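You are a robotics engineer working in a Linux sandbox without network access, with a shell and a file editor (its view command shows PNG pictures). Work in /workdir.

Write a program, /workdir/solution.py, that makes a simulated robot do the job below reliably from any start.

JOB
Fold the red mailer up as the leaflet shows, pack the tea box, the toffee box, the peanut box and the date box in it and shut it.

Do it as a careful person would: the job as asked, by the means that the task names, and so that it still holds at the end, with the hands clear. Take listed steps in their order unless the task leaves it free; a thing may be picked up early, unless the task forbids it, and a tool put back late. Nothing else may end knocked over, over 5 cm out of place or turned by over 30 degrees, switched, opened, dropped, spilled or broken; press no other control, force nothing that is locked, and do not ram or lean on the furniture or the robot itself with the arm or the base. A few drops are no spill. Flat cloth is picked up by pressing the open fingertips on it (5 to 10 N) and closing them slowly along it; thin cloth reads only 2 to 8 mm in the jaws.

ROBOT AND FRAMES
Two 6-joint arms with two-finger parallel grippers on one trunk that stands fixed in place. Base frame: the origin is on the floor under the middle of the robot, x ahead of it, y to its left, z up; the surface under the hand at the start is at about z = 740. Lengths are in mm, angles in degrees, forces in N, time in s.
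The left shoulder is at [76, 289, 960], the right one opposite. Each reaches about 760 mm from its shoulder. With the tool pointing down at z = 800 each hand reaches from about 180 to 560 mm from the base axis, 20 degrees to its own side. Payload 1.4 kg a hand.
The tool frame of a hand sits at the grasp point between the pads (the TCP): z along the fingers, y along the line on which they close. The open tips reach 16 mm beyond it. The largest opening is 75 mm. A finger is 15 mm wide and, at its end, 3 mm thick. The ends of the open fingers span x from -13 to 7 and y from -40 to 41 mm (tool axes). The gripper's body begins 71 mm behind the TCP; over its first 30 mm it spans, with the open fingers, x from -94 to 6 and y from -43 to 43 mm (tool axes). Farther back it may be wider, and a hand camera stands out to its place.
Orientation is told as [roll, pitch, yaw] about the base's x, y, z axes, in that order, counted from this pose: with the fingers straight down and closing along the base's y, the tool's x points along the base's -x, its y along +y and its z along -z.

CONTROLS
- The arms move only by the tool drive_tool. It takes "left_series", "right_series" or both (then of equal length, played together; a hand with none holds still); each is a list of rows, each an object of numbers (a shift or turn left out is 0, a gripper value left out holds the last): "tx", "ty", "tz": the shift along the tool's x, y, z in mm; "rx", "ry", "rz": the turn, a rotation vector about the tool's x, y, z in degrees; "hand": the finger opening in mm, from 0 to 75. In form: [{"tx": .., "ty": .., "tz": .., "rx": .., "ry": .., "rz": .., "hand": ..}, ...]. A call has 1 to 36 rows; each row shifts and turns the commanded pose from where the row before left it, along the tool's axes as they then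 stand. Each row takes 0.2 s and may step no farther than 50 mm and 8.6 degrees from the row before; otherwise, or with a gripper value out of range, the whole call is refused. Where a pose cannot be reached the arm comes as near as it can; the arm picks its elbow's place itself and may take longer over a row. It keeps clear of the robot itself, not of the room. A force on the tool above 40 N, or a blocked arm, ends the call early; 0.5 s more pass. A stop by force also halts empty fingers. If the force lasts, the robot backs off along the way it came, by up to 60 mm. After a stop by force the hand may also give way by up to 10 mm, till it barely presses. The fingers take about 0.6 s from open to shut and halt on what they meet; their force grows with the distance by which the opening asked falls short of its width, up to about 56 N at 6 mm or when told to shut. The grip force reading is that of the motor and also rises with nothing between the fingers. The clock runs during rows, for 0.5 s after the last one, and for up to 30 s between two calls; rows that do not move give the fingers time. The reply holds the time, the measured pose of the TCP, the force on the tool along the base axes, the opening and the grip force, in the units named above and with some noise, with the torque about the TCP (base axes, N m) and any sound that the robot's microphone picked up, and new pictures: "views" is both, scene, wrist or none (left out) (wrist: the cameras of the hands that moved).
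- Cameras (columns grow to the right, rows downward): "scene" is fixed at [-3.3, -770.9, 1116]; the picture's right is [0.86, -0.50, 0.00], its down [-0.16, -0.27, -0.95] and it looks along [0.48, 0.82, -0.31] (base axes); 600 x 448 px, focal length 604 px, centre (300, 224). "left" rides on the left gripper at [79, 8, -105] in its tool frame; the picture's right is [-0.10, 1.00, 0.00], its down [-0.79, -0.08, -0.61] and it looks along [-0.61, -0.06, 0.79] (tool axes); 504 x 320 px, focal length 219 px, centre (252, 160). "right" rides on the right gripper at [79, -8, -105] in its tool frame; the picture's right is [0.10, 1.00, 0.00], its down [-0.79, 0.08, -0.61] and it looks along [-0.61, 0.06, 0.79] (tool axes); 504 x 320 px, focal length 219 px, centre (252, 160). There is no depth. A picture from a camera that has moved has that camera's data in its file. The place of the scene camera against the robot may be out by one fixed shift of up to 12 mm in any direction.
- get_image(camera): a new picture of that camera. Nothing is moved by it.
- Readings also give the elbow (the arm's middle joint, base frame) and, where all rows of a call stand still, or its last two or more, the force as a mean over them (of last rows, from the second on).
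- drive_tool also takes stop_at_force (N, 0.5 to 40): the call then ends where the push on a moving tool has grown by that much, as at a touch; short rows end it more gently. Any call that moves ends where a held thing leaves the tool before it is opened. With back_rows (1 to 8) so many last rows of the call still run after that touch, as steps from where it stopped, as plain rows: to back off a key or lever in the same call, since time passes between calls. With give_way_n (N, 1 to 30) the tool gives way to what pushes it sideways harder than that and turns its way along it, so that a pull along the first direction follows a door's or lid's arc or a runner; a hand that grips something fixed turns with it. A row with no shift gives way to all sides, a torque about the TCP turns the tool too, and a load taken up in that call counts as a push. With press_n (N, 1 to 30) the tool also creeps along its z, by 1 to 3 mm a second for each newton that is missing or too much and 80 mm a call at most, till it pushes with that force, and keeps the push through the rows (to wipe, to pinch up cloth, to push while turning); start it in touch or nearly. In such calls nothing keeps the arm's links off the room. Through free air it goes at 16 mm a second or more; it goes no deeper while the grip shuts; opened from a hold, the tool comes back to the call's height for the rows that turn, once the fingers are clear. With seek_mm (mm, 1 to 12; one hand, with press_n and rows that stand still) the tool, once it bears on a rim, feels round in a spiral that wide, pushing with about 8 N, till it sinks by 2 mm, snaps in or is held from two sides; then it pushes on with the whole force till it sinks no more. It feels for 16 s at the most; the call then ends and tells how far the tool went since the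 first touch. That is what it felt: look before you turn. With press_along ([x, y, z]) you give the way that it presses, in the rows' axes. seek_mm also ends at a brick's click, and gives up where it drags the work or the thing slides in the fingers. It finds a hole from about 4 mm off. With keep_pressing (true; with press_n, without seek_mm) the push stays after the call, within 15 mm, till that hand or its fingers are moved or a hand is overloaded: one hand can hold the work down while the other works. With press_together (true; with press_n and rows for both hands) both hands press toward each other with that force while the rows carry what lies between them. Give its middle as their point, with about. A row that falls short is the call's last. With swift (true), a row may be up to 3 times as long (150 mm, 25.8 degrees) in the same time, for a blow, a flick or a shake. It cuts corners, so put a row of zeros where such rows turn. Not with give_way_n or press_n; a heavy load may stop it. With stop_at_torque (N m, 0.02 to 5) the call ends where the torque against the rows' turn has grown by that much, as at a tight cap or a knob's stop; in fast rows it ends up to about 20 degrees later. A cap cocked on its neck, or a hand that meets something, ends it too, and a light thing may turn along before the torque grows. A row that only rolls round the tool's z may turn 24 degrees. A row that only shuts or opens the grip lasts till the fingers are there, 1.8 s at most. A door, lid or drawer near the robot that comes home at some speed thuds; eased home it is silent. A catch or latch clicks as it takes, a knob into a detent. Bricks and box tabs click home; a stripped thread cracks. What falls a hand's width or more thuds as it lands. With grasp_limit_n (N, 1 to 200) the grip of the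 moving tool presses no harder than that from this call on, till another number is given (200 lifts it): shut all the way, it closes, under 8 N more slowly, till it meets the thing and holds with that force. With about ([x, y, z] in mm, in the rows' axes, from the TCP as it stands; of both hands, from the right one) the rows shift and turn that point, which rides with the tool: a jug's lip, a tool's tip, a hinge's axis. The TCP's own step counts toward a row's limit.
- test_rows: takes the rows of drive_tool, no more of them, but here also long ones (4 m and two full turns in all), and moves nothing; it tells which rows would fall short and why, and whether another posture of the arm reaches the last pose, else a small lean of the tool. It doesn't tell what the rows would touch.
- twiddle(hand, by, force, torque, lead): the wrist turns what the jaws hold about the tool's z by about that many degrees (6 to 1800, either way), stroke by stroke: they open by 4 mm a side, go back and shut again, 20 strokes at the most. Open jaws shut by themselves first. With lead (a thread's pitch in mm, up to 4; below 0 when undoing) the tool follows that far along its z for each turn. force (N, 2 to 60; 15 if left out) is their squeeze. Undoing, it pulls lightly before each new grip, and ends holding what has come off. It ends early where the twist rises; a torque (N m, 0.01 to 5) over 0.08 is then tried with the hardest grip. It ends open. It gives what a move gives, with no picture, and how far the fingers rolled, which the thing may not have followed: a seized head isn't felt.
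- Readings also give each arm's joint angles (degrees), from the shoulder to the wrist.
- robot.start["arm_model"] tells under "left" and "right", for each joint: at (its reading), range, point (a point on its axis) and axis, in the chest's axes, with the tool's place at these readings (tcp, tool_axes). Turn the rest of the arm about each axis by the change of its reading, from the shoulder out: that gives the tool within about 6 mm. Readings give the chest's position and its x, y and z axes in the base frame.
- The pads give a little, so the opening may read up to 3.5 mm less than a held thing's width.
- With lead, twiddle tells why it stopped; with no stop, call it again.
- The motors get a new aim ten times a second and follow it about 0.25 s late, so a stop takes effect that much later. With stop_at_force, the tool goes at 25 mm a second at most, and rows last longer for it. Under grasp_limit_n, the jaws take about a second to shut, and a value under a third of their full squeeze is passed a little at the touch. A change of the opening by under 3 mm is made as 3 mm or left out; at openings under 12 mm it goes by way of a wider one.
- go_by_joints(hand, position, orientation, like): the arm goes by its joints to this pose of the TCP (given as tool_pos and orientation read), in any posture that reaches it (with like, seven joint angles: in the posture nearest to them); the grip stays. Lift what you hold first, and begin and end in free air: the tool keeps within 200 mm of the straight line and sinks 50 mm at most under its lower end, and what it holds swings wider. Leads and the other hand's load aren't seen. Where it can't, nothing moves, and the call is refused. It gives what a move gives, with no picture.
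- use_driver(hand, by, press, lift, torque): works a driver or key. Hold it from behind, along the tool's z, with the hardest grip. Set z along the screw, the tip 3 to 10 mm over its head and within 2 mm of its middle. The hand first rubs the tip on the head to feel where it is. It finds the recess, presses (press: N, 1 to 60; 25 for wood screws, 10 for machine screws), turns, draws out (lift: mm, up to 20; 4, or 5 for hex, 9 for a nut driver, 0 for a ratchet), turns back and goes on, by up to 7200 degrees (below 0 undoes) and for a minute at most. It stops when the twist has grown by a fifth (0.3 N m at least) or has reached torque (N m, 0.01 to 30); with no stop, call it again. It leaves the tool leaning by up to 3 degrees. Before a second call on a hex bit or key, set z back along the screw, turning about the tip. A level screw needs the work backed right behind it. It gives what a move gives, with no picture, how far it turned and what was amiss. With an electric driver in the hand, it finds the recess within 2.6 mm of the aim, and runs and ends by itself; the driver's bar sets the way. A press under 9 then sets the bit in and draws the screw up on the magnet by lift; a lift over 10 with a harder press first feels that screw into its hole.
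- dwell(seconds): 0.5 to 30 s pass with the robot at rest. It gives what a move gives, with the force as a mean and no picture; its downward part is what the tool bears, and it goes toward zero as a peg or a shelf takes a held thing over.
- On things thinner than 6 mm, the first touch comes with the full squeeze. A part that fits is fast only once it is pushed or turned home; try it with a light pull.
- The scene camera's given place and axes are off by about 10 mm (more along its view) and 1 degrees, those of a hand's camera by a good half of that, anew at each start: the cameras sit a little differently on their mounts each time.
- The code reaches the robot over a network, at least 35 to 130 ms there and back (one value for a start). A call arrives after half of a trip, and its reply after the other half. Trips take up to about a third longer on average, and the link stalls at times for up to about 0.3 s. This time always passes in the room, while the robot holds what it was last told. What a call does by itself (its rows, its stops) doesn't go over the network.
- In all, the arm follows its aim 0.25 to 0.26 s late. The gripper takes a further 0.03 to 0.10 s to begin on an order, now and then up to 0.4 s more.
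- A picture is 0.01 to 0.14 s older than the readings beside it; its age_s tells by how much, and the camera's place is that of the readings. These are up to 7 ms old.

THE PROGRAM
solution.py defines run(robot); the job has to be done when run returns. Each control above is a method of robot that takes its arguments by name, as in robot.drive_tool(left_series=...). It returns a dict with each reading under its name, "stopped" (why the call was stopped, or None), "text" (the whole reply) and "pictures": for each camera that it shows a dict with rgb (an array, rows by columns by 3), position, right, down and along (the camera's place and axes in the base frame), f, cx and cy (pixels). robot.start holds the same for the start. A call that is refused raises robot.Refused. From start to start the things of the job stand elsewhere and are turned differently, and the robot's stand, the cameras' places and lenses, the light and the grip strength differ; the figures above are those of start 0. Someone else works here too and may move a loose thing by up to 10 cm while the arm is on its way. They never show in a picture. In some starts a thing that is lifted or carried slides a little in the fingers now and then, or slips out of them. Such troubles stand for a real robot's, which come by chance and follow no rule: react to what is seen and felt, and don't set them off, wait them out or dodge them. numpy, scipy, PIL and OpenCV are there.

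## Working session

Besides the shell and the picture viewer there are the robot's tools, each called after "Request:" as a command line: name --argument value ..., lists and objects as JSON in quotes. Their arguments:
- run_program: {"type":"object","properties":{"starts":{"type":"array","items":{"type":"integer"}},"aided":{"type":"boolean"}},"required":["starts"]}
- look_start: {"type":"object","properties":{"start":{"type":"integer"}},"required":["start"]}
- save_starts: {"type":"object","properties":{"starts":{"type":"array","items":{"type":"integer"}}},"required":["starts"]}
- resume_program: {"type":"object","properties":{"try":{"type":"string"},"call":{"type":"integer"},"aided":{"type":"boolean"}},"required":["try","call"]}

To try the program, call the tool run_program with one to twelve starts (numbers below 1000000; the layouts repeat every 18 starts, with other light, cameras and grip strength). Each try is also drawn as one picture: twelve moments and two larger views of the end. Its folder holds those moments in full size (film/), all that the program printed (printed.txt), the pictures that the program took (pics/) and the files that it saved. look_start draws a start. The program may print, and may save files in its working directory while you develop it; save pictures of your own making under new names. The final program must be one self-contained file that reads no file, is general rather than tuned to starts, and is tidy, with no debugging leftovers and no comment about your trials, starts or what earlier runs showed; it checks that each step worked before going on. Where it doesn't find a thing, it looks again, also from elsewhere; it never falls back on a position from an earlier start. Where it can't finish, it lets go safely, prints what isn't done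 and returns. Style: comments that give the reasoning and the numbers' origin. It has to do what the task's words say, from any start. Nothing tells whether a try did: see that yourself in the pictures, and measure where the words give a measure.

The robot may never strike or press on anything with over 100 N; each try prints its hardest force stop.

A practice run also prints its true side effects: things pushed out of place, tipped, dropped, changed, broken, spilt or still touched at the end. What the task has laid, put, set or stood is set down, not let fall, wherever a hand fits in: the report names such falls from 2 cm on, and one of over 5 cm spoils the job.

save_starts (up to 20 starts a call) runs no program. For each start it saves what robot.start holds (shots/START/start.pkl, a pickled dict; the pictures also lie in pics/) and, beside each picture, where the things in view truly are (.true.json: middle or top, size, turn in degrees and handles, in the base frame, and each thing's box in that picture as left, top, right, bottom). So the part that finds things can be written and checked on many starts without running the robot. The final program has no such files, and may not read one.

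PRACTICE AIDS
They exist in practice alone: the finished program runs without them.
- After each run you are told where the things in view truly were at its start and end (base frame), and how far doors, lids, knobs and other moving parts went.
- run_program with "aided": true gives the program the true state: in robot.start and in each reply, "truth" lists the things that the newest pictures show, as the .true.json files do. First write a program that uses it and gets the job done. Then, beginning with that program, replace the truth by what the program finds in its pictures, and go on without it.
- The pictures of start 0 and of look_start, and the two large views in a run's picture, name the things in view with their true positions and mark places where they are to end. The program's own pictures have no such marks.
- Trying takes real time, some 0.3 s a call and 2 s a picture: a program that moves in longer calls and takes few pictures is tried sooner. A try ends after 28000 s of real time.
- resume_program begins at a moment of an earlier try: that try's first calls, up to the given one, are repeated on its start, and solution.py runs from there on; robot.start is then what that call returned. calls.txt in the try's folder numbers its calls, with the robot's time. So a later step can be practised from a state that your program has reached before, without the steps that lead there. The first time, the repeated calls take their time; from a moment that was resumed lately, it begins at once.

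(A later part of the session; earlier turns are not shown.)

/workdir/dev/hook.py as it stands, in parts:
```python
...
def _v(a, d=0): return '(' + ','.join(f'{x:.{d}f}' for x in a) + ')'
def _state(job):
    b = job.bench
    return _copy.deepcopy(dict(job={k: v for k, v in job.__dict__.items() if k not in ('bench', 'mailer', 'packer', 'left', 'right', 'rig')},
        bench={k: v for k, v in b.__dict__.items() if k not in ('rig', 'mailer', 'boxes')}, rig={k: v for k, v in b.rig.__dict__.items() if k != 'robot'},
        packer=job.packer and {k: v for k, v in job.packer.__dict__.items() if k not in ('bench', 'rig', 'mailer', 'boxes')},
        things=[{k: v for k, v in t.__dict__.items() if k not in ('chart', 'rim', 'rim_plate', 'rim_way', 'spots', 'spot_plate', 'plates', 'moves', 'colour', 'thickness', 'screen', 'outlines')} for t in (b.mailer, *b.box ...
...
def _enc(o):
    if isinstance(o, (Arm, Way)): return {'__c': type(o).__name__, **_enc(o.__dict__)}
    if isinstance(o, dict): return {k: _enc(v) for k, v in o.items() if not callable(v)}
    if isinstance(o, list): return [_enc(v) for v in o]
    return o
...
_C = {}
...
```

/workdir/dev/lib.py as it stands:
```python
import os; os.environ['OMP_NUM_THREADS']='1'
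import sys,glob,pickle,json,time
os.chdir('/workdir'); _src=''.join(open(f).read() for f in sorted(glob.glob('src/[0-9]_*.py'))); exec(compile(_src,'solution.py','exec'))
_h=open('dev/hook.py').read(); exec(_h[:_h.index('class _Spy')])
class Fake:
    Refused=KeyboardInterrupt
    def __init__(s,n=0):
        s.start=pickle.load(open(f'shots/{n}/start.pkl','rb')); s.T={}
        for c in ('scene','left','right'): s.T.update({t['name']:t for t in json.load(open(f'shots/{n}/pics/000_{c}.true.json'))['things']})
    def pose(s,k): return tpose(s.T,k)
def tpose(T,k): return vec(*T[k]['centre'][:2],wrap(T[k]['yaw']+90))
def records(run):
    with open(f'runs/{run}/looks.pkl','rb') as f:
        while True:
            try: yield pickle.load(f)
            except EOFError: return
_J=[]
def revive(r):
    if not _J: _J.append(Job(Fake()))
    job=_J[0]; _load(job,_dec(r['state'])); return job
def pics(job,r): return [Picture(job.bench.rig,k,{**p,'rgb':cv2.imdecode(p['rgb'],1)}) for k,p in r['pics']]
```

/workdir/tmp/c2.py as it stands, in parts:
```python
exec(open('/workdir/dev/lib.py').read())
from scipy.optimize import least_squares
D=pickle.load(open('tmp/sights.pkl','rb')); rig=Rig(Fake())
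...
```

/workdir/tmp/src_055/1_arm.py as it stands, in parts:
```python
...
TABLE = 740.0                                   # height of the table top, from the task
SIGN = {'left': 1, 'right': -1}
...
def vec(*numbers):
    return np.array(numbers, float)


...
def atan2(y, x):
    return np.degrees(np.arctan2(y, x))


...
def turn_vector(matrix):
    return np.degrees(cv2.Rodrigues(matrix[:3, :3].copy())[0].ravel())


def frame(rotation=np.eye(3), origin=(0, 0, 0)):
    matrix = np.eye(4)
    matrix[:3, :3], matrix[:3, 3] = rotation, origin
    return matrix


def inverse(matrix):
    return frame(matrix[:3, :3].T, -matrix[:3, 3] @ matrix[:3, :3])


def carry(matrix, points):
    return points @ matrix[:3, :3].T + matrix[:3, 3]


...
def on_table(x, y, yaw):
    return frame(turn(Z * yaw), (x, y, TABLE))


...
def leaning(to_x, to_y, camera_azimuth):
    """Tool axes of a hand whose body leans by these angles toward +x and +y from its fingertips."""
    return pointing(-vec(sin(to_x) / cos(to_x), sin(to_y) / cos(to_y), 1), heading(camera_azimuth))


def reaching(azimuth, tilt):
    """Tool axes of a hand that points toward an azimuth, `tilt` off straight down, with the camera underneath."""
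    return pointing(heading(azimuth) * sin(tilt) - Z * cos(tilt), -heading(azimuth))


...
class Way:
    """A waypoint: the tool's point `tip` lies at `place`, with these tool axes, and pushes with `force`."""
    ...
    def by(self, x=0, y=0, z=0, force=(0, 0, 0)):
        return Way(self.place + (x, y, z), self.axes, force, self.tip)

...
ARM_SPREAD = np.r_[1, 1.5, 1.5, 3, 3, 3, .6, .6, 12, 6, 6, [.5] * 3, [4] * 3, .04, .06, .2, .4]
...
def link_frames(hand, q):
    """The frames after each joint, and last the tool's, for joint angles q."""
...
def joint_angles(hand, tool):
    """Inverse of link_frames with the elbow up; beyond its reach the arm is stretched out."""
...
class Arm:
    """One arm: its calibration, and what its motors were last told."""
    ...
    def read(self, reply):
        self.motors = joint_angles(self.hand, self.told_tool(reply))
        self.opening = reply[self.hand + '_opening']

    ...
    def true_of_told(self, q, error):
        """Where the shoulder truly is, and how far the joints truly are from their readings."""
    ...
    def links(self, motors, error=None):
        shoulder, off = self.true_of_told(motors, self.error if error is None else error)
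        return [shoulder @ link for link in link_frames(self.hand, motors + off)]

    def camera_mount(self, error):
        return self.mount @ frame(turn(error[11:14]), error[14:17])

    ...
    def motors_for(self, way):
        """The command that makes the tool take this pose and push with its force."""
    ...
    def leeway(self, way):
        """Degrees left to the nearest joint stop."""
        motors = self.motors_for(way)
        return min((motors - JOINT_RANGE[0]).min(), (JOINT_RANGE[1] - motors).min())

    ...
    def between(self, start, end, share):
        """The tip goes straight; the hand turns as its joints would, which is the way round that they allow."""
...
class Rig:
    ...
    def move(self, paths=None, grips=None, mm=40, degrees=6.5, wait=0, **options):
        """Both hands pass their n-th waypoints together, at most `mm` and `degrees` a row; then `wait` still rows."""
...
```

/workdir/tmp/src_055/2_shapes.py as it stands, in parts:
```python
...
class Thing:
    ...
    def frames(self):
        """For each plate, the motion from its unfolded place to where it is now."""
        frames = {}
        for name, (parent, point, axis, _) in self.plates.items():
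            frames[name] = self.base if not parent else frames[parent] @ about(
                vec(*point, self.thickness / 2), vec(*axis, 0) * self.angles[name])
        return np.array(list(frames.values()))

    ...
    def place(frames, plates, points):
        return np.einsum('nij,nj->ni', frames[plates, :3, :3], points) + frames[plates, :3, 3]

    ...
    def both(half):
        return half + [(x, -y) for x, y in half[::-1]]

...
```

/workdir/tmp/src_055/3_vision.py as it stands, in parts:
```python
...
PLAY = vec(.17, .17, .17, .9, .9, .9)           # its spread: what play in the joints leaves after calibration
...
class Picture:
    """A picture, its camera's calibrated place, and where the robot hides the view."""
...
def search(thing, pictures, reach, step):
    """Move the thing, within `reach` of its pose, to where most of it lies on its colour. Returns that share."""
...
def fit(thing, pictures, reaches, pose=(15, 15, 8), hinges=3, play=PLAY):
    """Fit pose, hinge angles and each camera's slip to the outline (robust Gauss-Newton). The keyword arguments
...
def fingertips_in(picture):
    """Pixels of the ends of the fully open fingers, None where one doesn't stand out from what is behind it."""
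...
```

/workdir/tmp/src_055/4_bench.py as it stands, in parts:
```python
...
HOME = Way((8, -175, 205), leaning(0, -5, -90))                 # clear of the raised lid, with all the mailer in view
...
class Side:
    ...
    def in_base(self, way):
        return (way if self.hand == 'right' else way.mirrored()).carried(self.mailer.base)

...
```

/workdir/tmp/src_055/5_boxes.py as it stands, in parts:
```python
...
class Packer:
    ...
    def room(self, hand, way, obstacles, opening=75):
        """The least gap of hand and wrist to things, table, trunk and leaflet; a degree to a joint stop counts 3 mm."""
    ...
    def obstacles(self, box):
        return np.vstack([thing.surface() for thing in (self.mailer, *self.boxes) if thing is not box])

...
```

```bash
cd /workdir && cat > dev/x2.py <<'E'
def lift_back(side):
    job = _C['job']; rng = np.random.default_rng(1); out = []; m = job.mailer; spy = _C['spy']
    rim = m.place(m.frames(), m.rim_plate, m.rim)[::10]; obstacles = job.packer.obstacles(None)
    for side in (job.right, job.left):
        h = side.hand; arm = side.rig.arms[h]; W = []
        while len(W) < 50:
            w = side.in_base(Way(rng.uniform((-120, -230, 60), (230, 30, 170)), leaning(*rng.uniform((-40, -72, -230), (15, 25, -50)))))
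            if arm.leeway(w) < 8 or job.packer.room(h, w.by(z=-20), obstacles) < 14: continue
            c = carry(inverse(w.tool @ arm.mount), rim); u = c[:, :2] / c[:, 2:].clip(1) * 219
            if ((abs(u[:, 0]) < 240) & (abs(u[:, 1] + 30) < 125)).mean() < .6: continue
            W.append(w)
        job.bench.both(HOME); side.rig.move({side.other: [Way((400, 380 * SIGN[side.other], TABLE + 190), reaching(0, 15))]})
        while W:
            q = arm.motors; W.sort(key=lambda w: np.linalg.norm(arm.motors_for(w) - q)); w = W.pop(0)
            if min(job.packer.room(h, arm.between(arm.goal, w, s), obstacles) for s in np.linspace(.1, .9, 9)) < 12: continue
            side.rig.move({h: [w]}, wait=2); p = spy.get_image(camera=h)['pictures'][h]
            out.append((h, {**p, 'rgb': cv2.imencode('.png', np.ascontiguousarray(p['rgb']))[1]}, _enc(_state(job))))
        side.rig.move({h: [arm.goal.by(z=60)]}); job.bench.both(HOME)
    _pk.dump(dict(P=out, T=spy.T), open('wide.pkl', 'wb')); raise _Stop
E
./mk x=dev/x2.py "resume=055_start30:lift the back"
```

```text
('lift the back wall', 92)
```

Request:
resume_program --try "055_start30" --call 92 --aided true

```text
start 30: the program ran to its end; ended at 351 s after 208 calls; force stops 0; side effects: none; picture: runs/058_start30/film.png
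truly, at the start (base frame, mm): red mailer middle [471.0, -69.0, 741.0], turned -64.0 degrees; tea box middle [452.0, 321.0, 749.0], turned 129.0 degrees; red mailer inside top [475.0, -68.0, 743.0], turned -64.0 degrees; toffee box middle [686.0, 220.0, 749.0], turned 27.0 degrees; peanut box middle [328.0, -327.0, 749.0], turned 25.0 degrees; date box middle [444.0, -396.0, 749.0], turned 141.0 degrees; red mailer right front ear middle [447.0, -206.0, 741.0], turned to -0.0 degrees (shut 90.0, open 0.0); red mailer front wall middle [397.0, -105.0, 741.0], turned to 0.0 degrees (shut 90.0, open 0.0); red mailer right outer wall middle [524.0, -181.0, 741.0], turned to -0.0 degrees (shut 90.0, open 0.0); red mailer right wall top middle [539.0, -212.0, 741.0], turned to -0.0 degrees (shut 90.0, open 0.0); red mailer right inner wall middle [553.0, -241.0, 741.0], turned to -0.0 degrees (shut 90.0, open 0.0); red mailer left front ear middle [350.0, -3.0, 741.0], turned to -0.0 degrees (shut 90.0, open 0.0); red mailer right back ear middle [592.0, -136.0, 741.0], turned to 0.0 degrees (shut 90.0, open 0.0); red mailer left outer wall middle [417.0, 43.0, 741.0], turned to -0.0 degrees (shut 90.0, open 0.0); red mailer back wall middle [545.0, -34.0, 741.0], turned to -0.0 degrees (shut 90.0, open 0.0); red mailer left wall top middle [403.0, 73.0, 741.0], turned to -0.0 degrees (shut 90.0, open 0.0)
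truly, at the end (base frame, mm): red mailer middle [423.0, -6.0, 742.0], turned -86.0 degrees; tea box middle [409.0, 346.0, 749.0], turned 90.0 degrees; red mailer inside top [427.0, -6.0, 743.0], turned -86.0 degrees; toffee box middle [488.0, 350.0, 749.0], turned 90.0 degrees; peanut box middle [328.0, -327.0, 749.0], turned 25.0 degrees; date box middle [444.0, -396.0, 749.0], turned 141.0 degrees; red mailer left inner wall middle [411.0, 184.0, 742.0], turned to -0.0 degrees (shut 90.0, open 0.0); red mailer left wall top middle [413.0, 152.0, 742.0], turned to 0.1 degrees (shut 90.0, open 0.0); red mailer right inner wall middle [434.0, -197.0, 742.0], turned to -0.0 degrees (shut 90.0, open 0.0); red mailer right wall top middle [432.0, -164.0, 742.0], turned to 0.1 degrees (shut 90.0, open 0.0); red mailer left outer wall middle [415.0, 118.0, 742.0], turned to -0.0 degrees (shut 90.0, open 0.0); red mailer right outer wall middle [430.0, -130.0, 741.0], turned to -0.0 degrees (shut 90.0, open 0.0); red mailer left back ear middle [496.0, 111.0, 742.0], turned to 0.0 degrees (shut 90.0, open 0.0); red mailer right back ear middle [510.0, -113.0, 742.0], turned to 0.0 degrees (shut 90.0, open 0.0); red mailer left front ear middle [335.0, 101.0, 742.0], turned to 0.0 degrees (shut 90.0, open 0.0); red mailer right front ear middle [349.0, -123.0, 742.0], turned to 0.0 degrees (shut 90.0, open 0.0)
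truly, parts that move: red mailer right front ear turns from 90 (shut) to 0 (open) degrees: -0 at the start, -0 to -0 on the way, 0 at the end; red mailer front wall turns from 90 (shut) to 0 (open) degrees: 0 at the start, 0 to 0 on the way, 0 at the end; red mailer right outer wall turns from 90 (shut) to 0 (open) degrees: -0 at the start, -0 to -0 on the way, -0 at the end; red mailer right wall top turns from 90 (shut) to 0 (open) degrees: -0 at the start, -0 to 0.1 on the way, 0.1 at the end; red mailer right inner wall turns from 90 (shut) to 0 (open) degrees: -0 at the start, -0 to -0 on the way, -0 at the end; red mailer left front ear turns from 90 (shut) to 0 (open) degrees: -0 at the start, -0 to -0 on the way, 0 at the end; red mailer right back ear turns from 90 (shut) to 0 (open) degrees: 0 at the start, 0 to 0 on the way, 0 at the end; red mailer left outer wall turns from 90 (shut) to 0 (open) degrees: -0 at the start, -0 to -0 on the way, -0 at the end
```

```bash
cd /workdir && cat > tmp/c3.py <<'E'
exec(open('/workdir/dev/lib.py').read())
run=sys.argv[1]; W=pickle.load(open(f'runs/{run}/wide.pkl','rb')); S=[]; T=tpose(W['T'],'red mailer')
d=np.subtract(W['T']['left inner wall']['centre'],W['T']['right inner wall']['centre']); T[2]=atan2(d[1],d[0])-90
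for h,p,st in W['P']:
    job=revive({'state':st}); blank=job.mailer; p=Picture(job.bench.rig,h,{**p,'rgb':cv2.imdecode(p['rgb'],1)}); arm=job.bench.rig.arms[h]; B0=blank.base
    search(blank,[p],(60,60,12),(12,12,4))
    if fit(blank,[p],(20,12,7,4,2,2),pose=(0,0,0),hinges=0,play=PLAY*30)>.75:
        cam=inverse(blank.base)@p.camera
        S.append(dict(name=h,motors=p.motors,told=p.told,cam=cam,doubt=p.doubt,f=p.focal,c=p.centre,tips=fingertips_in(p)))
        tool=on_table(*T)@cam@inverse(arm.camera_mount(arm.error)); told=link_frames(h,p.motors)[-1]
        bel=inverse(B0)@arm.links(p.motors)[-1]
        if h=='right': print(_v(p.motors),_v(bel[:3,3]),'true-told',_v(tool[:3,3]-told[:3,3]),'dq',_v(joint_angles(h,tool)-p.motors,1),'true-bel',_v((inverse(on_table(*T))@tool)[:3,3]-bel[:3,3]))
pickle.dump(dict(S=S,T=T,mount={h:a.mount for h,a in job.bench.rig.arms.items()}),open(f'tmp/wide{run[-2:]}.pkl','wb')); print(len(S),T)
E
python3 tmp/c3.py 058_start30
```

```text
(15,28,85,43,71,-76) (81,-167,166) true-told (-8,-6,-15) dq (-0.7,5.6,-7.4,9.4,-0.4,1.8) true-bel (-2,0,1)
(13,32,82,59,77,-108) (58,-202,144) true-told (-9,-6,-10) dq (-0.6,5.6,-7.6,9.5,-0.4,1.8) true-bel (-3,1,0)
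(16,34,97,16,83,-91) (136,-190,94) true-told (-3,-8,-23) dq (-1.2,5.6,-7.9,10.0,-1.1,1.7) true-bel (1,-2,-0)
(28,26,106,7,70,-97) (89,-55,127) true-told (3,-14,-27) dq (-1.9,5.3,-6.9,9.8,-1.2,0.9) true-bel (2,-1,-0)
(14,39,100,-10,60,-84) (179,-127,97) true-told (0,-4,-31) dq (-0.8,5.0,-7.2,9.9,-1.2,2.4) true-bel (-1,-1,-1)
(6,47,83,5,50,-88) (218,-177,97) true-told (-7,1,-29) dq (-0.0,4.8,-6.8,9.5,-0.7,3.0) true-bel (-8,1,-1)
(7,28,95,19,55,-33) (99,-167,148) true-told (-5,-3,-18) dq (-0.6,5.4,-6.8,9.1,-0.7,2.1) true-bel (-2,-3,0)
(24,15,113,22,66,-28) (-27,-93,134) true-told (-1,-12,-14) dq (-2.0,5.5,-6.1,8.8,-1.0,0.5) true-bel (2,-1,0)
(14,9,121,28,67,-34) (-54,-173,129) true-told (-5,-6,-12) dq (-1.2,5.7,-5.2,7.0,-0.6,1.4) true-bel (1,-0,-0)
(20,9,124,24,58,-51) (-69,-124,119) true-told (-2,-12,-12) dq (-2.2,5.8,-5.9,8.6,-0.9,0.1) true-bel (3,-3,1)
(9,-3,126,25,50,-72) (-41,-164,179) true-told (-1,-6,-20) dq (-1.5,6.7,-4.8,6.6,-1.2,0.7) true-bel (2,-3,-0)
(4,-1,143,7,51,-44) (-88,-187,103) true-told (-3,-0,-15) dq (-0.4,6.4,-4.6,5.4,-0.5,2.3) true-bel (1,-1,-0)
(8,7,134,-3,52,1) (-34,-141,129) true-told (4,-3,-18) dq (-1.1,6.8,-6.3,7.3,-1.1,1.5) true-bel (5,-3,-1)
(3,24,127,15,44,4) (-79,-148,81) true-told (2,1,-3) dq (-0.2,5.2,-6.6,8.6,-0.5,2.1) true-bel (2,-1,-1)
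(9,29,120,17,45,25) (-67,-110,86) true-told (5,-3,-2) dq (-0.9,4.9,-7.0,9.7,-0.3,1.6) true-bel (3,-2,-0)
(6,25,120,19,43,28) (-52,-119,112) true-told (4,-0,-4) dq (-0.4,5.2,-6.7,9.0,-0.3,2.0) true-bel (2,-1,-1)
(2,22,123,30,53,24) (-91,-161,100) true-told (2,2,0) dq (0.0,4.8,-6.0,7.7,-0.1,2.7) true-bel (2,-1,-0)
(8,27,111,40,58,31) (-72,-139,109) true-told (3,-2,1) dq (-0.6,4.8,-6.6,8.5,0.1,2.2) true-bel (2,-1,0)
(5,33,104,43,49,34) (-43,-133,122) true-told (3,1,2) dq (0.0,4.5,-6.8,8.8,0.1,2.5) true-bel (-0,0,1)
(29,40,85,47,66,17) (-43,-35,104) true-told (-2,-12,-2) dq (-1.3,4.6,-6.8,9.6,0.4,1.1) true-bel (-2,0,-0)
(36,25,101,43,83,3) (-84,-68,118) true-told (-0,-17,-6) dq (-2.2,4.3,-4.9,7.6,0.1,0.5) true-bel (0,0,-1)
(26,13,106,33,98,1) (-10,-150,164) true-told (-0,-10,-15) dq (-1.9,5.7,-5.5,6.8,-1.2,0.7) true-bel (3,1,-1)
(31,5,122,25,85,-14) (-76,-123,134) true-told (-1,-15,-14) dq (-2.6,5.1,-4.2,6.3,-1.0,0.3) true-bel (1,-0,-0)
(36,12,119,27,84,-35) (-78,-107,114) true-told (-0,-18,-11) dq (-2.8,4.9,-4.9,7.6,-0.8,-0.1) true-bel (2,0,0)
(28,15,107,29,95,-28) (3,-145,154) true-told (-1,-12,-16) dq (-2.1,5.2,-5.3,7.1,-1.4,0.4) true-bel (2,0,-0)
(36,5,123,32,104,-31) (-82,-172,139) true-told (-1,-15,-13) dq (-2.3,4.8,-3.1,4.5,-0.1,0.5) true-bel (-1,3,-2)
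(41,10,118,23,87,-63) (-49,-77,133) true-told (4,-23,-17) dq (-3.7,4.4,-4.2,7.4,-1.7,-1.0) true-bel (2,-2,1)
(46,22,117,28,101,-90) (-50,-97,86) true-told (5,-23,-11) dq (-3.3,3.9,-4.4,7.1,-0.4,-0.6) true-bel (1,1,-1)
(48,22,128,5,122,-65) (-28,-125,90) true-told (10,-20,-14) dq (-3.8,3.5,-3.6,5.4,-1.7,-1.4) true-bel (2,0,-1)
(35,38,74,34,93,-69) (120,-45,164) true-told (0,-16,-21) dq (-1.8,5.5,-7.9,9.8,-1.2,0.8) true-bel (-1,-1,0)
(45,45,63,45,115,-53) (90,-15,176) true-told (8,-21,-16) dq (-2.7,5.1,-7.4,8.5,-1.7,-0.4) true-bel (1,-3,-1)
(23,30,86,69,100,-16) (-52,-206,168) true-told (1,-7,2) dq (-1.3,6.1,-8.1,8.6,0.1,1.1) true-bel (3,2,-1)
(14,27,92,56,99,8) (-24,-227,146) true-told (-5,-2,-3) dq (-0.4,5.1,-6.3,7.7,0.0,2.3) true-bel (-1,2,-0)
(49,25,92,36,97,23) (-55,26,159) true-told (5,-25,-15) dq (-3.2,3.3,-3.1,6.6,-1.6,-0.9) true-bel (0,-3,-1)
(30,40,78,48,92,50) (22,-52,111) true-told (-3,-13,-8) dq (-1.4,5.5,-8.1,9.9,-0.2,1.2) true-bel (-2,1,0)
(31,65,37,75,84,38) (34,-21,102) true-told (-19,-12,-3) dq (-0.2,2.9,-4.1,8.1,0.3,2.5) true-bel (-21,1,-1)
(17,61,49,69,56,2) (50,-73,112) true-told (-17,-2,2) dq (0.3,4.7,-7.7,10.6,0.4,2.5) true-bel (-18,3,0)
(-10,42,85,72,45,-17) (-36,-236,153) true-told (1,6,10) dq (0.6,4.7,-7.1,8.7,-0.3,3.3) true-bel (-4,-2,-0)
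(26,30,110,4,64,-2) (3,-42,75) true-told (0,-12,-13) dq (-1.8,4.6,-6.8,10.3,-0.8,0.8) true-bel (2,-2,1)
(30,31,111,12,52,19) (-64,-3,89) true-told (5,-13,-9) dq (-2.1,4.8,-6.9,10.8,-0.6,-0.0) true-bel (3,-1,-0)
(26,24,116,12,58,37) (-60,-27,106) true-told (2,-10,-11) dq (-1.7,4.7,-5.9,9.2,-0.5,0.6) true-bel (1,0,-1)
(15,17,120,26,68,52) (-61,-112,115) true-told (1,-5,-8) dq (-1.0,5.4,-6.1,8.1,-0.2,1.6) true-bel (2,0,-0)
(18,12,128,19,77,40) (-86,-134,90) true-told (-1,-7,-10) dq (-1.5,5.1,-4.9,6.7,-0.3,1.5) true-bel (2,-1,-1)
(17,32,117,-10,38,20) (-7,-39,103) true-told (8,-6,-11) dq (-1.3,4.7,-7.5,11.1,-0.6,1.1) true-bel (4,-2,0)
(3,19,131,7,19,15) (-85,-111,158) true-told (9,1,-4) dq (-0.1,5.4,-6.3,8.6,-0.3,1.8) true-bel (1,-1,-1)
(14,1,128,22,77,-104) (-7,-211,147) true-told (-1,-9,-23) dq (-1.7,6.2,-4.8,6.1,-1.2,1.3) true-bel (2,-2,-0)
(23,-15,143,15,76,-107) (-57,-170,157) true-told (2,-12,-27) dq (-2.9,6.7,-3.3,4.1,-1.7,0.4) true-bel (1,-1,-0)
(25,57,48,45,70,-88) (185,-46,122) true-told (-17,-11,-22) dq (-0.3,5.4,-8.7,11.5,-0.2,2.0) true-bel (-17,1,-0)
97 [423.   -6.    3.5]
```

```bash
cd /workdir && cat > tmp/c4.py <<'E'
exec(open('/workdir/tmp/c2.py').read().split("if __name__")[0])
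W=pickle.load(open(f'tmp/wide{sys.argv[1]}.pkl','rb')); C=ARM_SPREAD.copy(); C[:3]=3; C[8:11]=30
for h in ('right','left'):
    D['w']=dict(W,S=[x for x in W['S'] if x['motors'][1]<36]); e,m=run('w',h,C); arm=rig.arms[h]
    print(h,f'{m:.2f}',_v(e[:6],1),_v(e[6:8],1),_v(e[8:11]),_v(e[11:17],1),_v(e[17:],2)); R=[]
    for p in W['S']:
        if p['name']!=h: continue
        L=arm.links(p['motors'],e); tool=on_table(*W['T'])@p['cam']@inverse(arm.camera_mount(e)); N=link_frames(h,p['motors']); sh=vec(76,289*SIGN[h],960)
        R.append((np.linalg.norm(N[-1][:3,3]-sh),f"{_v(p['motors'])} j4{_v(N[3][:3,3])}{np.linalg.norm(N[3][:3,3]-sh):.0f} w{np.linalg.norm(N[4][:3,3]-sh):.0f} tcp{_v(N[-1][:3,3])} res{_v(tool[:3,3]-L[-1][:3,3],1)}{_v(turn_vector(tool[:3,:3]@L[-1][:3,:3].T),1)}",p['motors'][1]))
    for r in sorted(R,key=lambda r:r[2])[-16:]: print(f'{r[0]:.0f}',r[1])
E
python3 tmp/c4.py 30; python3 - <<'E'
import pickle,glob
print(sorted(int(p.split('/')[-1]) for p in glob.glob('/workdir/shots/*')))
s=pickle.load(open('/workdir/shots/12/start.pkl','rb')); print({k:v for k,v in s.items() if k not in('pictures','text','arm_model')}); print(s['arm_model']['right'])
E
```

```text
right 0.91 (0.1,-0.8,0.9,6.8,-0.2,2.8) (0.3,-0.8) (30,1,-8) (-0.1,-0.2,-0.1,-6.0,2.6,-6.6) (0.09,0.08,0.26,0.93)
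454 (26,30,110,4,64,-2) j4(379,-143,1038)345 w379 tcp(430,-37,830) res(-0.1,-0.7,1.7)(-0.2,0.0,-0.0)
421 (30,31,111,12,52,19) j4(368,-124,1032)343 w369 tcp(358,-1,838) res(0.7,-0.5,0.7)(0.0,-0.1,0.1)
433 (17,32,117,-10,38,20) j4(383,-198,1005)323 w369 tcp(415,-41,855) res(1.5,-0.4,0.9)(-0.1,-0.1,-0.0)
438 (13,32,82,59,77,-108) j4(458,-205,1136)429 w413 tcp(499,-198,894) res(-4.1,1.6,-0.1)(0.1,-0.0,0.2)
357 (5,33,104,43,49,34) j4(433,-267,1043)367 w358 tcp(385,-142,861) res(-2.6,1.3,0.8)(-0.2,-0.4,0.2)
519 (16,34,97,16,83,-91) j4(437,-194,1061)387 w416 tcp(573,-182,857) res(-0.2,-1.2,-0.4)(0.3,0.1,0.0)
537 (35,38,74,34,93,-69) j4(417,-54,1131)448 w468 tcp(544,-29,925) res(-1.9,0.4,0.5)(0.1,-0.0,0.2)
566 (14,39,100,-10,60,-84) j4(440,-207,1020)377 w431 tcp(607,-119,866) res(-2.7,0.4,-0.6)(0.5,0.0,0.0)
416 (29,40,85,47,66,17) j4(431,-95,1069)419 w416 tcp(382,-31,845) res(-4.0,0.4,-0.3)(-0.2,-0.5,0.1)
457 (30,40,78,48,92,50) j4(437,-84,1100)438 w438 tcp(449,-44,859) res(-3.2,1.0,0.2)(-0.2,0.1,0.0)
332 (-10,42,85,72,45,-17) j4(480,-377,1060)426 w391 tcp(397,-252,883) res(-5.9,-1.0,-0.6)(-0.3,-0.1,0.1)
521 (45,45,63,45,115,-53) j4(384,24,1131)471 w484 tcp(507,3,932) res(1.0,-2.2,-0.1)(0.4,0.2,0.4)
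595 (6,47,83,5,50,-88) j4(497,-258,1029)427 w475 tcp(651,-170,865) res(-8.9,2.2,-1.6)(0.5,0.0,0.1)
599 (25,57,48,45,70,-88) j4(508,-93,1097)494 w516 tcp(611,-30,883) res(-17.1,1.4,-0.4)(-0.3,0.1,0.2)
468 (17,61,49,69,56,2) j4(539,-152,1062)494 w486 tcp(476,-72,851) res(-19.6,3.3,0.3)(-0.5,0.1,0.5)
484 (31,65,37,75,84,38) j4(499,-39,1081)506 w497 tcp(456,-13,843) res(-21.8,0.8,-1.4)(-0.2,-0.4,0.0)
left 0.77 (-0.5,0.1,0.2,-1.8,-1.5,1.1) (-0.0,-0.9) (-7,-1,-1) (-0.5,0.3,0.2,4.6,2.9,12.0) (0.06,0.02,0.39,0.73)
416 (33,41,79,55,98,33) j4(424,60,1088)436 w426 tcp(410,70,844) res(1.7,1.4,-1.1)(0.0,0.2,0.1)
460 (44,42,76,55,119,81) j4(376,-8,1093)443 w436 tcp(423,6,854) res(0.9,1.6,-0.2)(-0.0,0.4,0.5)
418 (17,43,82,50,43,-17) j4(476,171,1065)430 w425 tcp(419,71,865) res(0.2,1.6,0.6)(-0.1,0.1,-0.5)
485 (40,44,81,40,107,63) j4(393,15,1057)430 w439 tcp(435,-4,816) res(2.1,2.5,-1.0)(-0.1,0.1,0.1)
442 (26,45,88,37,49,31) j4(445,113,1026)414 w422 tcp(387,1,837) res(-0.5,-0.5,0.1)(-0.0,-0.1,-0.7)
478 (34,46,59,64,89,-63) j4(442,42,1143)478 w470 tcp(488,54,903) res(1.7,2.4,0.2)(-0.2,0.4,-0.3)
487 (27,46,67,59,73,-97) j4(467,91,1104)461 w454 tcp(498,66,861) res(-0.2,-1.2,0.1)(0.0,0.2,-0.2)
371 (13,47,67,78,74,-40) j4(509,198,1097)463 w432 tcp(423,199,867) res(1.7,0.7,0.5)(0.2,-0.2,0.0)
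411 (7,47,74,62,42,23) j4(511,246,1062)449 w433 tcp(444,118,892) res(1.1,-0.7,0.2)(0.2,0.0,-0.0)
430 (-1,48,82,49,38,-34) j4(503,310,1030)433 w430 tcp(475,194,832) res(0.5,0.3,-0.7)(-0.2,-0.1,-0.5)
496 (8,49,68,55,77,-88) j4(519,233,1079)462 w459 tcp(553,233,836) res(1.3,1.5,-0.2)(0.0,0.3,-0.1)
543 (13,49,72,42,71,-108) j4(507,194,1061)453 w464 tcp(587,161,832) res(0.4,-0.7,-1.8)(-0.3,-0.0,-0.1)
461 (8,50,52,68,74,-12) j4(531,237,1137)491 w482 tcp(524,199,897) res(-0.2,-0.8,0.3)(0.2,0.2,-0.1)
512 (7,55,60,52,77,-49) j4(540,241,1061)477 w484 tcp(565,234,817) res(0.4,-1.8,-1.7)(-0.3,-0.1,-0.4)
597 (30,56,43,51,81,-96) j4(484,56,1129)500 w517 tcp(601,7,918) res(-0.4,-0.4,-0.1)(0.1,0.2,-0.1)
488 (15,64,47,67,58,37) j4(548,165,1048)496 w492 tcp(495,65,846) res(0.0,-0.4,-0.8)(0.3,-0.1,-0.1)
[0, 1, 2, 3, 4, 5, 6, 7, 8, 9, 10, 11, 12, 13, 14, 15, 16, 17]
{'stopped': None, 'clock': 0.0, 'left_tool_pos': [321.9, 93.9, 951.0], 'left_orientation': [0.3, -0.2, 0.0], 'left_wrist_force': [-0.3, -0.1, -1.2], 'left_torque': [0.02, -0.04, 0.01], 'left_opening': 74.9, 'left_grip_force': 0.1, 'left_joint angles': [34.1, 21.5, 0.0, 85.4, 73.1, 90.4, 34.2], 'left_elbow': [157.0, 234.1, 1205.9], 'right_tool_pos': [352.9, -176.6, 947.7], 'right_orientation': [0.6, 0.0, -0.1], 'right_wrist_force': [-0.4, 0.3, 0.5], 'right_torque': [0.02, 0.0, -0.01], 'right_opening': 74.9, 'right_grip_force': 0.1, 'right_joint angles': [19.9, 19.1, 0.0, 89.5, 71.2, 89.5, 20.0], 'right_elbow': [160.0, -264.0, 1209.0], 'chest position': [0.1, 0.0, 960.0], 'chest axes': [[1.0, -0.0002, 0.0], [0.0002, 1.0, 0.0], [0.0, 0.0, 1.0]]}
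{'at': [19.9, 19.11, 0.0, 89.5, 71.16, 89.49, 19.95], 'range': [[-148.0, 173.0], [-88.0, 118.0], [0.0, 0.0], [2.0, 175.0], [-88.0, 88.0], [2.0, 178.0], [-118.0, 118.0]], 'point': [[60.0, -300.0, -40.9], [78.8, -293.2, 0.0], [78.8, -293.2, 0.0], [160.1, -263.7, 249.4], [396.4, -178.2, 228.1], [433.8, -164.7, 154.3], [396.7, -177.8, 118.8]], 'axis': [[0.0, 0.0, 1.0], [-0.3404, 0.9403, 0.0], [0.0, 0.0, 0.0], [-0.3404, 0.9403, 0.0], [-0.3404, 0.9403, 0.0], [-0.9403, -0.3404, -0.0039], [0.0006, 0.0097, -1.0]], 'slides': [False, False, False, False, False, False, False], 'tcp': [352.8, -176.5, -12.2], 'tool_axes': [[-1.0, 0.001, -0.0006], [0.0009, 1.0, 0.0097], [0.0006, 0.0097, -1.0]]}
```

```bash
cd /workdir && cat > tmp/c5.py <<'E'
exec(open('/workdir/tmp/c2.py').read().split("if __name__")[0])
W=pickle.load(open(f'tmp/wide30.pkl','rb')); D['w']=W; C=ARM_SPREAD.copy(); C[:3]=3; C[8:11]=30
O={}
def shifted(h,q,s): return joint_angles(h,frame(origin=s)@link_frames(h,q)[-1])-q
def lin(h,q,s): return shifted(h,q,s/100)*100
def links(self,q,error=None):
    e=error.copy(); s=e[8:11].copy(); e[8:11]=0; sh,off=self.true_of_told(q,e); h=self.hand
    cap=lambda d: d*min(1,O['cap']/max(np.linalg.norm(d[:O.get('n',6)],O['ord']),1e-9))
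    if O['at']=='told': d=cap(lin(h,q,s))
    elif O['at']=='off': d=cap(lin(h,q+off,s))
    elif O['at']=='true':
        d=0
        for _ in range(2): d=cap(lin(h,q+off+d,s))
    elif O['at']=='mid':
        d=0
        for _ in range(2): d=cap(lin(h,q+off+d/2,s))
    return [sh@l for l in link_frames(h,q+off+d)]
Arm.links=links
if __name__=='__main__':
  for at in ('told','off','mid','true'):
    for o,n,caps in ((np.inf,6,(7,8.6,10)),(2,3,(10,12))):
        for cap in caps:
            O.update(at=at,ord=o,cap=cap,n=n); e,m=run('w','right',C); print(at,o,cap,f'{m:.3f}',_v(e[:6],1),_v(e[6:8],1),_v(e[8:11]),_v(e[11:17],1),_v(e[17:],2),flush=True)
E
time python3 tmp/c5.py
```

```text
told inf 7 0.920 (0.3,1.5,-0.3,6.5,-0.0,3.0) (0.5,-1.5) (27,-3,-4) (-0.1,-0.2,-0.2,-6.0,2.0,-6.2) (0.04,0.11,0.43,0.90)
told inf 8.6 0.815 (0.5,0.9,0.6,6.0,-0.0,2.9) (0.4,-1.4) (31,-2,-3) (-0.1,-0.2,-0.1,-5.9,2.2,-6.7) (0.05,0.10,0.40,0.91)
told inf 10 0.806 (0.7,0.5,1.3,5.7,-0.1,2.8) (0.3,-1.3) (35,-2,-2) (-0.1,-0.3,-0.1,-5.9,2.5,-7.1) (0.06,0.10,0.38,0.96)
told 2 10 0.837 (0.6,1.1,0.4,6.1,-0.0,2.9) (0.4,-1.5) (30,-3,-3) (-0.1,-0.2,-0.1,-5.9,2.2,-6.6) (0.05,0.10,0.43,0.87)
told 2 12 0.802 (0.8,0.4,1.2,5.8,-0.0,2.8) (0.3,-1.3) (35,-3,-3) (-0.1,-0.3,-0.1,-5.9,2.5,-7.1) (0.06,0.10,0.39,0.93)
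off inf 7 0.930 (0.2,1.0,-0.3,6.5,-0.2,3.0) (0.4,-1.1) (25,-2,-4) (-0.1,-0.2,-0.2,-5.9,2.0,-5.9) (0.05,0.11,0.39,1.03)
off inf 8.6 0.841 (0.5,0.5,0.4,6.1,-0.3,2.9) (0.3,-0.9) (30,-2,-3) (-0.1,-0.2,-0.2,-5.9,2.3,-6.5) (0.06,0.11,0.37,1.10)
off inf 10 0.859 (0.7,0.1,1.0,5.8,-0.3,2.8) (0.2,-0.8) (34,-2,-2) (-0.1,-0.3,-0.2,-5.9,2.5,-6.8) (0.06,0.11,0.35,1.17)
off 2 10 0.861 (0.5,0.6,0.3,6.2,-0.3,2.9) (0.3,-1.0) (29,-2,-3) (-0.1,-0.2,-0.2,-5.9,2.2,-6.4) (0.06,0.10,0.39,1.05)
off 2 12 0.857 (0.8,-0.0,0.9,5.9,-0.3,2.8) (0.2,-0.8) (34,-2,-3) (-0.1,-0.2,-0.2,-5.9,2.6,-6.9) (0.07,0.10,0.37,1.15)
mid inf 7 0.964 (0.2,0.9,-0.2,6.5,-0.1,3.0) (0.5,-1.1) (26,-3,-5) (-0.1,-0.2,-0.2,-5.9,1.8,-5.7) (0.05,0.12,0.40,0.96)
mid inf 8.6 0.856 (0.4,0.2,0.7,6.0,-0.2,2.9) (0.4,-0.9) (30,-2,-4) (-0.1,-0.2,-0.1,-5.9,2.1,-6.2) (0.06,0.11,0.37,0.97)
mid inf 10 0.836 (0.6,-0.3,1.3,5.7,-0.2,2.8) (0.4,-0.8) (34,-2,-3) (-0.1,-0.3,-0.1,-5.9,2.3,-6.6) (0.07,0.11,0.34,1.01)
mid 2 10 0.884 (0.4,0.4,0.5,6.1,-0.2,2.9) (0.4,-1.0) (29,-3,-4) (-0.1,-0.2,-0.2,-5.9,2.1,-6.1) (0.06,0.11,0.40,0.93)
mid 2 12 0.841 (0.6,-0.3,1.4,5.7,-0.2,2.8) (0.4,-0.8) (34,-3,-4) (-0.1,-0.3,-0.1,-5.9,2.4,-6.7) (0.08,0.11,0.36,0.98)
true inf 7 1.007 (0.2,0.8,-0.1,6.4,-0.1,3.0) (0.6,-1.1) (26,-4,-6) (-0.1,-0.2,-0.2,-5.9,1.7,-5.5) (0.05,0.13,0.41,0.89)
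true inf 8.6 0.903 (0.3,0.1,0.9,5.9,-0.1,2.9) (0.5,-1.0) (29,-3,-5) (-0.1,-0.2,-0.1,-5.9,1.9,-6.0) (0.07,0.12,0.36,0.87)
true inf 10 0.868 (0.4,-0.5,1.7,5.5,-0.1,2.8) (0.5,-0.8) (33,-3,-4) (-0.1,-0.3,-0.1,-5.9,2.1,-6.3) (0.08,0.12,0.34,0.86)
true 2 10 0.932 (0.3,0.3,0.7,5.9,-0.1,2.9) (0.5,-1.0) (29,-3,-5) (-0.1,-0.2,-0.1,-5.9,1.9,-5.9) (0.06,0.12,0.39,0.83)
true 2 12 0.880 (0.5,-0.6,1.7,5.5,-0.1,2.8) (0.5,-0.8) (33,-3,-4) (-0.1,-0.3,-0.1,-5.9,2.2,-6.4) (0.08,0.12,0.34,0.83)
real	1m48.481s
user	1m48.305s
sys	0m0.020s
```

```bash
cd /workdir && cat > tmp/c6.py <<'E'
exec(open('/workdir/tmp/c2.py').read().split("if __name__")[0])
W=pickle.load(open(f'tmp/wide30.pkl','rb')); D['w']=W; C=ARM_SPREAD.copy(); C[:3]=3; C[8:11]=30
O={}
@lru_cache(None)
def jac(h,q):
    L=link_frames(h,np.array(q)); s=SIGN[h]; A=[l[:3,:3]@a for l,a in zip(L,(-s*Z,Y,Y,Y,-s*X,-s*Z))]
    return np.array([np.r_[np.cross(a,L[-1][:3,3]-l[:3,3])/1000,a] for l,a in zip(L,A)]).T
def links(self,q,error=None):
    e=error.copy(); s=e[8:11].copy(); e[8:11]=0; sh,off=self.true_of_told(q,e); h=self.hand; J=jac(h,tuple(q))*np.repeat([1,O['w']],3)[:,None]
    d=np.degrees(J.T@np.linalg.solve(J@J.T+O['lam']**2*np.eye(6),np.r_[s/1000,0,0,0])); n=max(np.linalg.norm(d,O['ord']),1e-9)/O['cap']
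    d=d*{'hard':min(1,1/n),'tanh':np.tanh(n)/n}[O['sat']]
    return [sh@l for l in link_frames(h,q+off+d)]
Arm.links=links
def res(h,e,W):
    arm=rig.arms[h]; return np.array([(on_table(*W['T'])@p['cam']@inverse(arm.camera_mount(e)))[:3,3]-arm.links(p['motors'],e)[-1][:3,3] for p in W['S'] if p['name']==h])
if __name__=='__main__':
  for lam,w,o,cap,sat in [(.001,1,np.inf,9.5,'hard'),(.001,1,np.inf,10,'tanh'),(.001,1,np.inf,13,'tanh'),(.001,1,2,12,'hard'),(.03,1,np.inf,9.5,'hard'),(.05,1,np.inf,9.5,'hard'),(.05,1,2,99,'hard'),(.1,1,2,99,'hard'),(.15,1,2,99,'hard'),(.1,.3,2,99,'hard'),(.05,.3,np.inf,8.6,'hard'),(.02,.3,np.inf,8.6,'hard'),(.03,.1,np.inf,8.6,'hard')]:
    O.update(lam=lam,w=w,ord=o,cap=cap,sat=sat); e,m=run('w','right',C); r=res('right',e,W); r-=r.mean(0)
    print(lam,w,o,cap,sat,f'{m:.3f}',_v(e[:6],1),_v(e[6:8],1),_v(e[8:11]),_v(e[17:],2),_v(r.std(0),1),_v(abs(r).max(0),1),flush=True)
E
time python3 tmp/c6.py
```

```text
0.001 1 inf 9.5 hard 0.803 (0.7,0.6,1.0,5.8,-0.1,2.8) (0.4,-1.3) (33,-2,-2) (0.06,0.10,0.39,0.95) (1.2,1.3,0.9) (3.4,3.3,2.1)
0.001 1 inf 10 tanh 1.001 (0.9,1.4,-0.9,7.0,0.0,3.1) (0.4,-1.5) (35,-7,-7) (0.04,0.15,0.38,1.01) (1.7,1.5,1.1) (4.7,3.4,2.3)
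0.001 1 inf 13 tanh 0.940 (1.3,0.9,-0.5,6.9,0.0,3.1) (0.3,-1.4) (38,-9,-6) (0.06,0.14,0.36,0.99) (1.8,1.8,1.0) (5.0,4.2,2.2)
0.001 1 2 12 hard 0.807 (0.7,0.7,0.8,6.0,-0.0,2.8) (0.4,-1.4) (33,-3,-3) (0.06,0.11,0.37,1.00) (1.3,1.3,0.9) (3.7,3.2,2.2)
0.03 1 inf 9.5 hard 0.831 (0.8,0.6,0.9,6.0,-0.1,2.9) (0.3,-1.3) (35,-3,-3) (0.05,0.10,0.36,0.95) (1.3,1.3,0.9) (3.3,3.6,2.2)
0.05 1 inf 9.5 hard 0.987 (1.0,0.4,0.7,6.3,-0.1,3.0) (0.2,-1.2) (38,-4,-4) (0.04,0.08,0.33,0.89) (1.5,1.5,1.0) (3.9,4.1,2.6)
0.05 1 2 99 hard 1.373 (1.7,0.3,-0.4,7.6,0.0,3.2) (0.2,-1.4) (39,-8,-10) (0.05,0.08,0.23,0.62) (2.7,2.2,1.0) (6.7,7.4,3.0)
0.1 1 2 99 hard 1.471 (-0.1,0.2,-0.3,7.9,-0.1,3.1) (0.4,-1.2) (34,4,-13) (0.03,0.02,0.28,0.72) (2.2,2.6,1.2) (7.6,8.7,3.4)
0.15 1 2 99 hard 1.601 (-0.7,0.3,-0.6,8.6,0.0,3.0) (0.5,-1.1) (35,10,-18) (0.00,-0.04,0.35,0.74) (2.5,3.0,1.7) (9.0,9.1,4.8)
0.1 0.3 2 99 hard 1.789 (0.5,-0.1,-1.8,9.7,0.1,3.2) (0.6,-1.3) (31,-2,-19) (0.10,0.03,0.07,0.27) (2.8,2.2,1.7) (9.2,6.8,4.6)
0.05 0.3 inf 8.6 hard 1.272 (1.0,-0.6,0.4,7.4,-0.1,3.0) (0.2,-0.9) (38,-2,-7) (0.10,0.08,0.20,0.61) (1.7,1.6,1.2) (5.7,4.4,3.0)
0.02 0.3 inf 8.6 hard 0.850 (0.6,0.6,0.5,6.3,-0.0,2.9) (0.4,-1.3) (32,-3,-3) (0.06,0.10,0.37,0.87) (1.2,1.2,0.9) (3.1,3.1,2.4)
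0.03 0.1 inf 8.6 hard 2.037 (-0.3,1.1,-3.0,9.5,0.2,3.1) (0.8,-1.8) (16,-0,-15) (0.11,0.11,0.08,0.30) (3.7,2.6,1.8) (12.0,5.2,4.5)
real	0m35.856s
user	0m35.773s
sys	0m0.044s
```

```bash
cd /workdir && sed -i 's/while len(W) < 50:/while len(W) < 36:/; s/            W.append(w)/            if arm.motors_for(w)[2] > 75 and rng.random() < .75: continue\n            W.append(w)/' dev/x2.py && ./mk x=dev/x2.py "resume=055_start28:lift the back"
```

```text
('lift the back wall', 108)
```

Request:
resume_program --try "055_start28" --call 108 --aided true

```text
start 28: the program ran to its end; ended at 330 s after 144 calls; force stops 0; side effects: none; picture: runs/059_start28/film.png
truly, at the start (base frame, mm): red mailer middle [464.0, -81.0, 741.0], turned 134.0 degrees; tea box middle [518.0, 118.0, 749.0], turned -41.0 degrees; red mailer inside top [461.0, -84.0, 743.0], turned 134.0 degrees; toffee box middle [416.0, 333.0, 749.0], turned 175.0 degrees; peanut box middle [510.0, -301.0, 749.0], turned 158.0 degrees; date box middle [419.0, -402.0, 749.0], turned 177.0 degrees; red mailer lid middle [348.0, -195.0, 741.0], turned to -0.0 degrees (shut 90.0, open 0.0); red mailer right inner wall middle [330.0, 55.0, 741.0], turned to -0.0 degrees (shut 90.0, open 0.0); red mailer back wall middle [405.0, -139.0, 741.0], turned to -0.0 degrees (shut 90.0, open 0.0); red mailer right wall top middle [353.0, 31.0, 741.0], turned to -0.0 degrees (shut 90.0, open 0.0); red mailer tuck flap middle [293.0, -249.0, 741.0], turned to -0.0 degrees (shut 90.0, open 0.0); red mailer right lid wing middle [275.0, -121.0, 741.0], turned to 0.0 degrees (shut 90.0, open 0.0); red mailer right outer wall middle [377.0, 7.0, 741.0], turned to -0.0 degrees (shut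 90.0, open 0.0); red mailer left lid wing middle [421.0, -270.0, 741.0], turned to 0.0 degrees (shut 90.0, open 0.0); red mailer right back ear middle [328.0, -58.0, 741.0], turned to 0.0 degrees (shut 90.0, open 0.0); red mailer right front ear middle [443.0, 55.0, 741.0], turned to -0.0 degrees (shut 90.0, open 0.0)
truly, at the end (base frame, mm): red mailer middle [397.0, 2.0, 742.0], turned -93.0 degrees; tea box middle [516.0, 345.0, 749.0], turned -91.0 degrees; red mailer inside top [401.0, 2.0, 743.0], turned -93.0 degrees; toffee box middle [416.0, 333.0, 749.0], turned 175.0 degrees; peanut box middle [516.0, -351.0, 749.0], turned 90.0 degrees; date box middle [419.0, -402.0, 749.0], turned 177.0 degrees; red mailer right inner wall middle [387.0, -188.0, 742.0], turned to 0.0 degrees (shut 90.0, open 0.0); red mailer right wall top middle [388.0, -155.0, 742.0], turned to 0.0 degrees (shut 90.0, open 0.0); red mailer left inner wall middle [406.0, 193.0, 742.0], turned to 0.0 degrees (shut 90.0, open 0.0); red mailer left wall top middle [405.0, 160.0, 742.0], turned to 0.0 degrees (shut 90.0, open 0.0); red mailer right outer wall middle [390.0, -122.0, 741.0], turned to -0.0 degrees (shut 90.0, open 0.0); red mailer left outer wall middle [403.0, 126.0, 742.0], turned to 0.0 degrees (shut 90.0, open 0.0); red mailer right back ear middle [471.0, -114.0, 742.0], turned to 0.0 degrees (shut 90.0, open 0.0); red mailer left back ear middle [483.0, 110.0, 742.0], turned to 0.1 degrees (shut 90.0, open 0.0); red mailer right front ear middle [310.0, -106.0, 742.0], turned to 0.1 degrees (shut 90.0, open 0.0); red mailer left front ear middle [322.0, 119.0, 742.0], turned to 0.1 degrees (shut 90.0, open 0.0)
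truly, parts that move: red mailer lid turns from 90 (shut) to 0 (open) degrees: -0 at the start, -0 to -0 on the way, -0 at the end; red mailer right inner wall turns from 90 (shut) to 0 (open) degrees: -0 at the start, -0 to -0 on the way, 0 at the end; red mailer back wall turns from 90 (shut) to 0 (open) degrees: -0 at the start, -0 to -0 on the way, 0 at the end; red mailer right wall top turns from 90 (shut) to 0 (open) degrees: -0 at the start, -0 to -0 on the way, 0 at the end; red mailer tuck flap turns from 90 (shut) to 0 (open) degrees: -0 at the start, -0 to -0 on the way, 0 at the end; red mailer right lid wing turns from 90 (shut) to 0 (open) degrees: 0 at the start, 0 to 0.1 on the way, 0.1 at the end; red mailer right outer wall turns from 90 (shut) to 0 (open) degrees: -0 at the start, -0 to -0 on the way, -0 at the end; red mailer left lid wing turns from 90 (shut) to 0 (open) degrees: 0 at the start, 0 to 0.2 on the way, 0.2 at the end
```

```bash
cd /workdir && ./mk x=dev/x2.py "resume=055_start34:lift the back"
```

```text
('lift the back wall', 157)
```

Request:
resume_program --try "055_start34" --call 157 --aided true

```text
start 34: the program ran to its end; ended at 401 s after 152 calls; force stops 0; side effects: none; picture: runs/060_start34/film.png
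truly, at the start (base frame, mm): red mailer middle [448.0, -56.0, 741.0], turned 69.0 degrees; tea box middle [563.0, 438.0, 749.0], turned 158.0 degrees; red mailer inside top [444.0, -55.0, 743.0], turned 69.0 degrees; toffee box middle [367.0, 236.0, 749.0], turned -69.0 degrees; peanut box middle [486.0, -289.0, 749.0], turned 75.0 degrees; date box middle [584.0, -190.0, 749.0], turned -29.0 degrees; red mailer right lid wing middle [333.0, 99.0, 741.0], turned to 0.0 degrees (shut 90.0, open 0.0); red mailer right back ear middle [413.0, 78.0, 741.0], turned to 0.0 degrees (shut 90.0, open 0.0); red mailer tuck flap middle [224.0, 30.0, 741.0], turned to -0.0 degrees (shut 90.0, open 0.0); red mailer lid middle [296.0, 2.0, 741.0], turned to -0.0 degrees (shut 90.0, open 0.0); red mailer back wall middle [371.0, -27.0, 741.0], turned to -0.0 degrees (shut 90.0, open 0.0); red mailer right wall top middle [504.0, 91.0, 741.0], turned to -0.0 degrees (shut 90.0, open 0.0); red mailer right outer wall middle [492.0, 60.0, 741.0], turned to -0.0 degrees (shut 90.0, open 0.0); red mailer right inner wall middle [516.0, 122.0, 741.0], turned to -0.0 degrees (shut 90.0, open 0.0); red mailer left lid wing middle [258.0, -95.0, 741.0], turned to 0.0 degrees (shut 90.0, open 0.0); red mailer left inner wall middle [379.0, -234.0, 741.0], turned to -0.0 degrees (shut 90.0, open 0.0)
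truly, at the end (base frame, mm): red mailer middle [421.0, -10.0, 742.0], turned -84.0 degrees; tea box middle [563.0, 438.0, 749.0], turned 158.0 degrees; red mailer inside top [425.0, -9.0, 743.0], turned -84.0 degrees; toffee box middle [410.0, 346.0, 749.0], turned -89.0 degrees; peanut box middle [411.0, -348.0, 749.0], turned 91.0 degrees; date box middle [490.0, -347.0, 749.0], turned -89.0 degrees; red mailer left inner wall middle [402.0, 180.0, 742.0], turned to 0.0 degrees (shut 90.0, open 0.0); red mailer right inner wall middle [440.0, -200.0, 742.0], turned to 0.0 degrees (shut 90.0, open 0.0); red mailer left wall top middle [405.0, 147.0, 742.0], turned to 0.0 degrees (shut 90.0, open 0.0); red mailer right wall top middle [437.0, -167.0, 742.0], turned to 0.2 degrees (shut 90.0, open 0.0); red mailer left outer wall middle [408.0, 114.0, 742.0], turned to 0.0 degrees (shut 90.0, open 0.0); red mailer right outer wall middle [433.0, -133.0, 742.0], turned to -0.0 degrees (shut 90.0, open 0.0); red mailer right back ear middle [512.0, -114.0, 742.0], turned to 0.0 degrees (shut 90.0, open 0.0); red mailer left back ear middle [490.0, 110.0, 742.0], turned to 0.0 degrees (shut 90.0, open 0.0); red mailer left front ear middle [329.0, 94.0, 742.0], turned to 0.1 degrees (shut 90.0, open 0.0); red mailer right front ear middle [352.0, -130.0, 742.0], turned to 0.1 degrees (shut 90.0, open 0.0)
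truly, parts that move: red mailer right lid wing turns from 90 (shut) to 0 (open) degrees: 0 at the start, 0 to 0.1 on the way, 0.1 at the end; red mailer right back ear turns from 90 (shut) to 0 (open) degrees: 0 at the start, 0 to 0 on the way, 0 at the end; red mailer tuck flap turns from 90 (shut) to 0 (open) degrees: -0 at the start, -0 to -0 on the way, 0 at the end; red mailer lid turns from 90 (shut) to 0 (open) degrees: -0 at the start, -0 to -0 on the way, 0 at the end; red mailer back wall turns from 90 (shut) to 0 (open) degrees: -0 at the start, -0 to -0 on the way, -0 at the end; red mailer right wall top turns from 90 (shut) to 0 (open) degrees: -0 at the start, -0 to 0.2 on the way, 0.2 at the end; red mailer right outer wall turns from 90 (shut) to 0 (open) degrees: -0 at the start, -0 to -0 on the way, -0 at the end; red mailer right inner wall turns from 90 (shut) to 0 (open) degrees: -0 at the start, -0 to -0 on the way, 0 at the end
```

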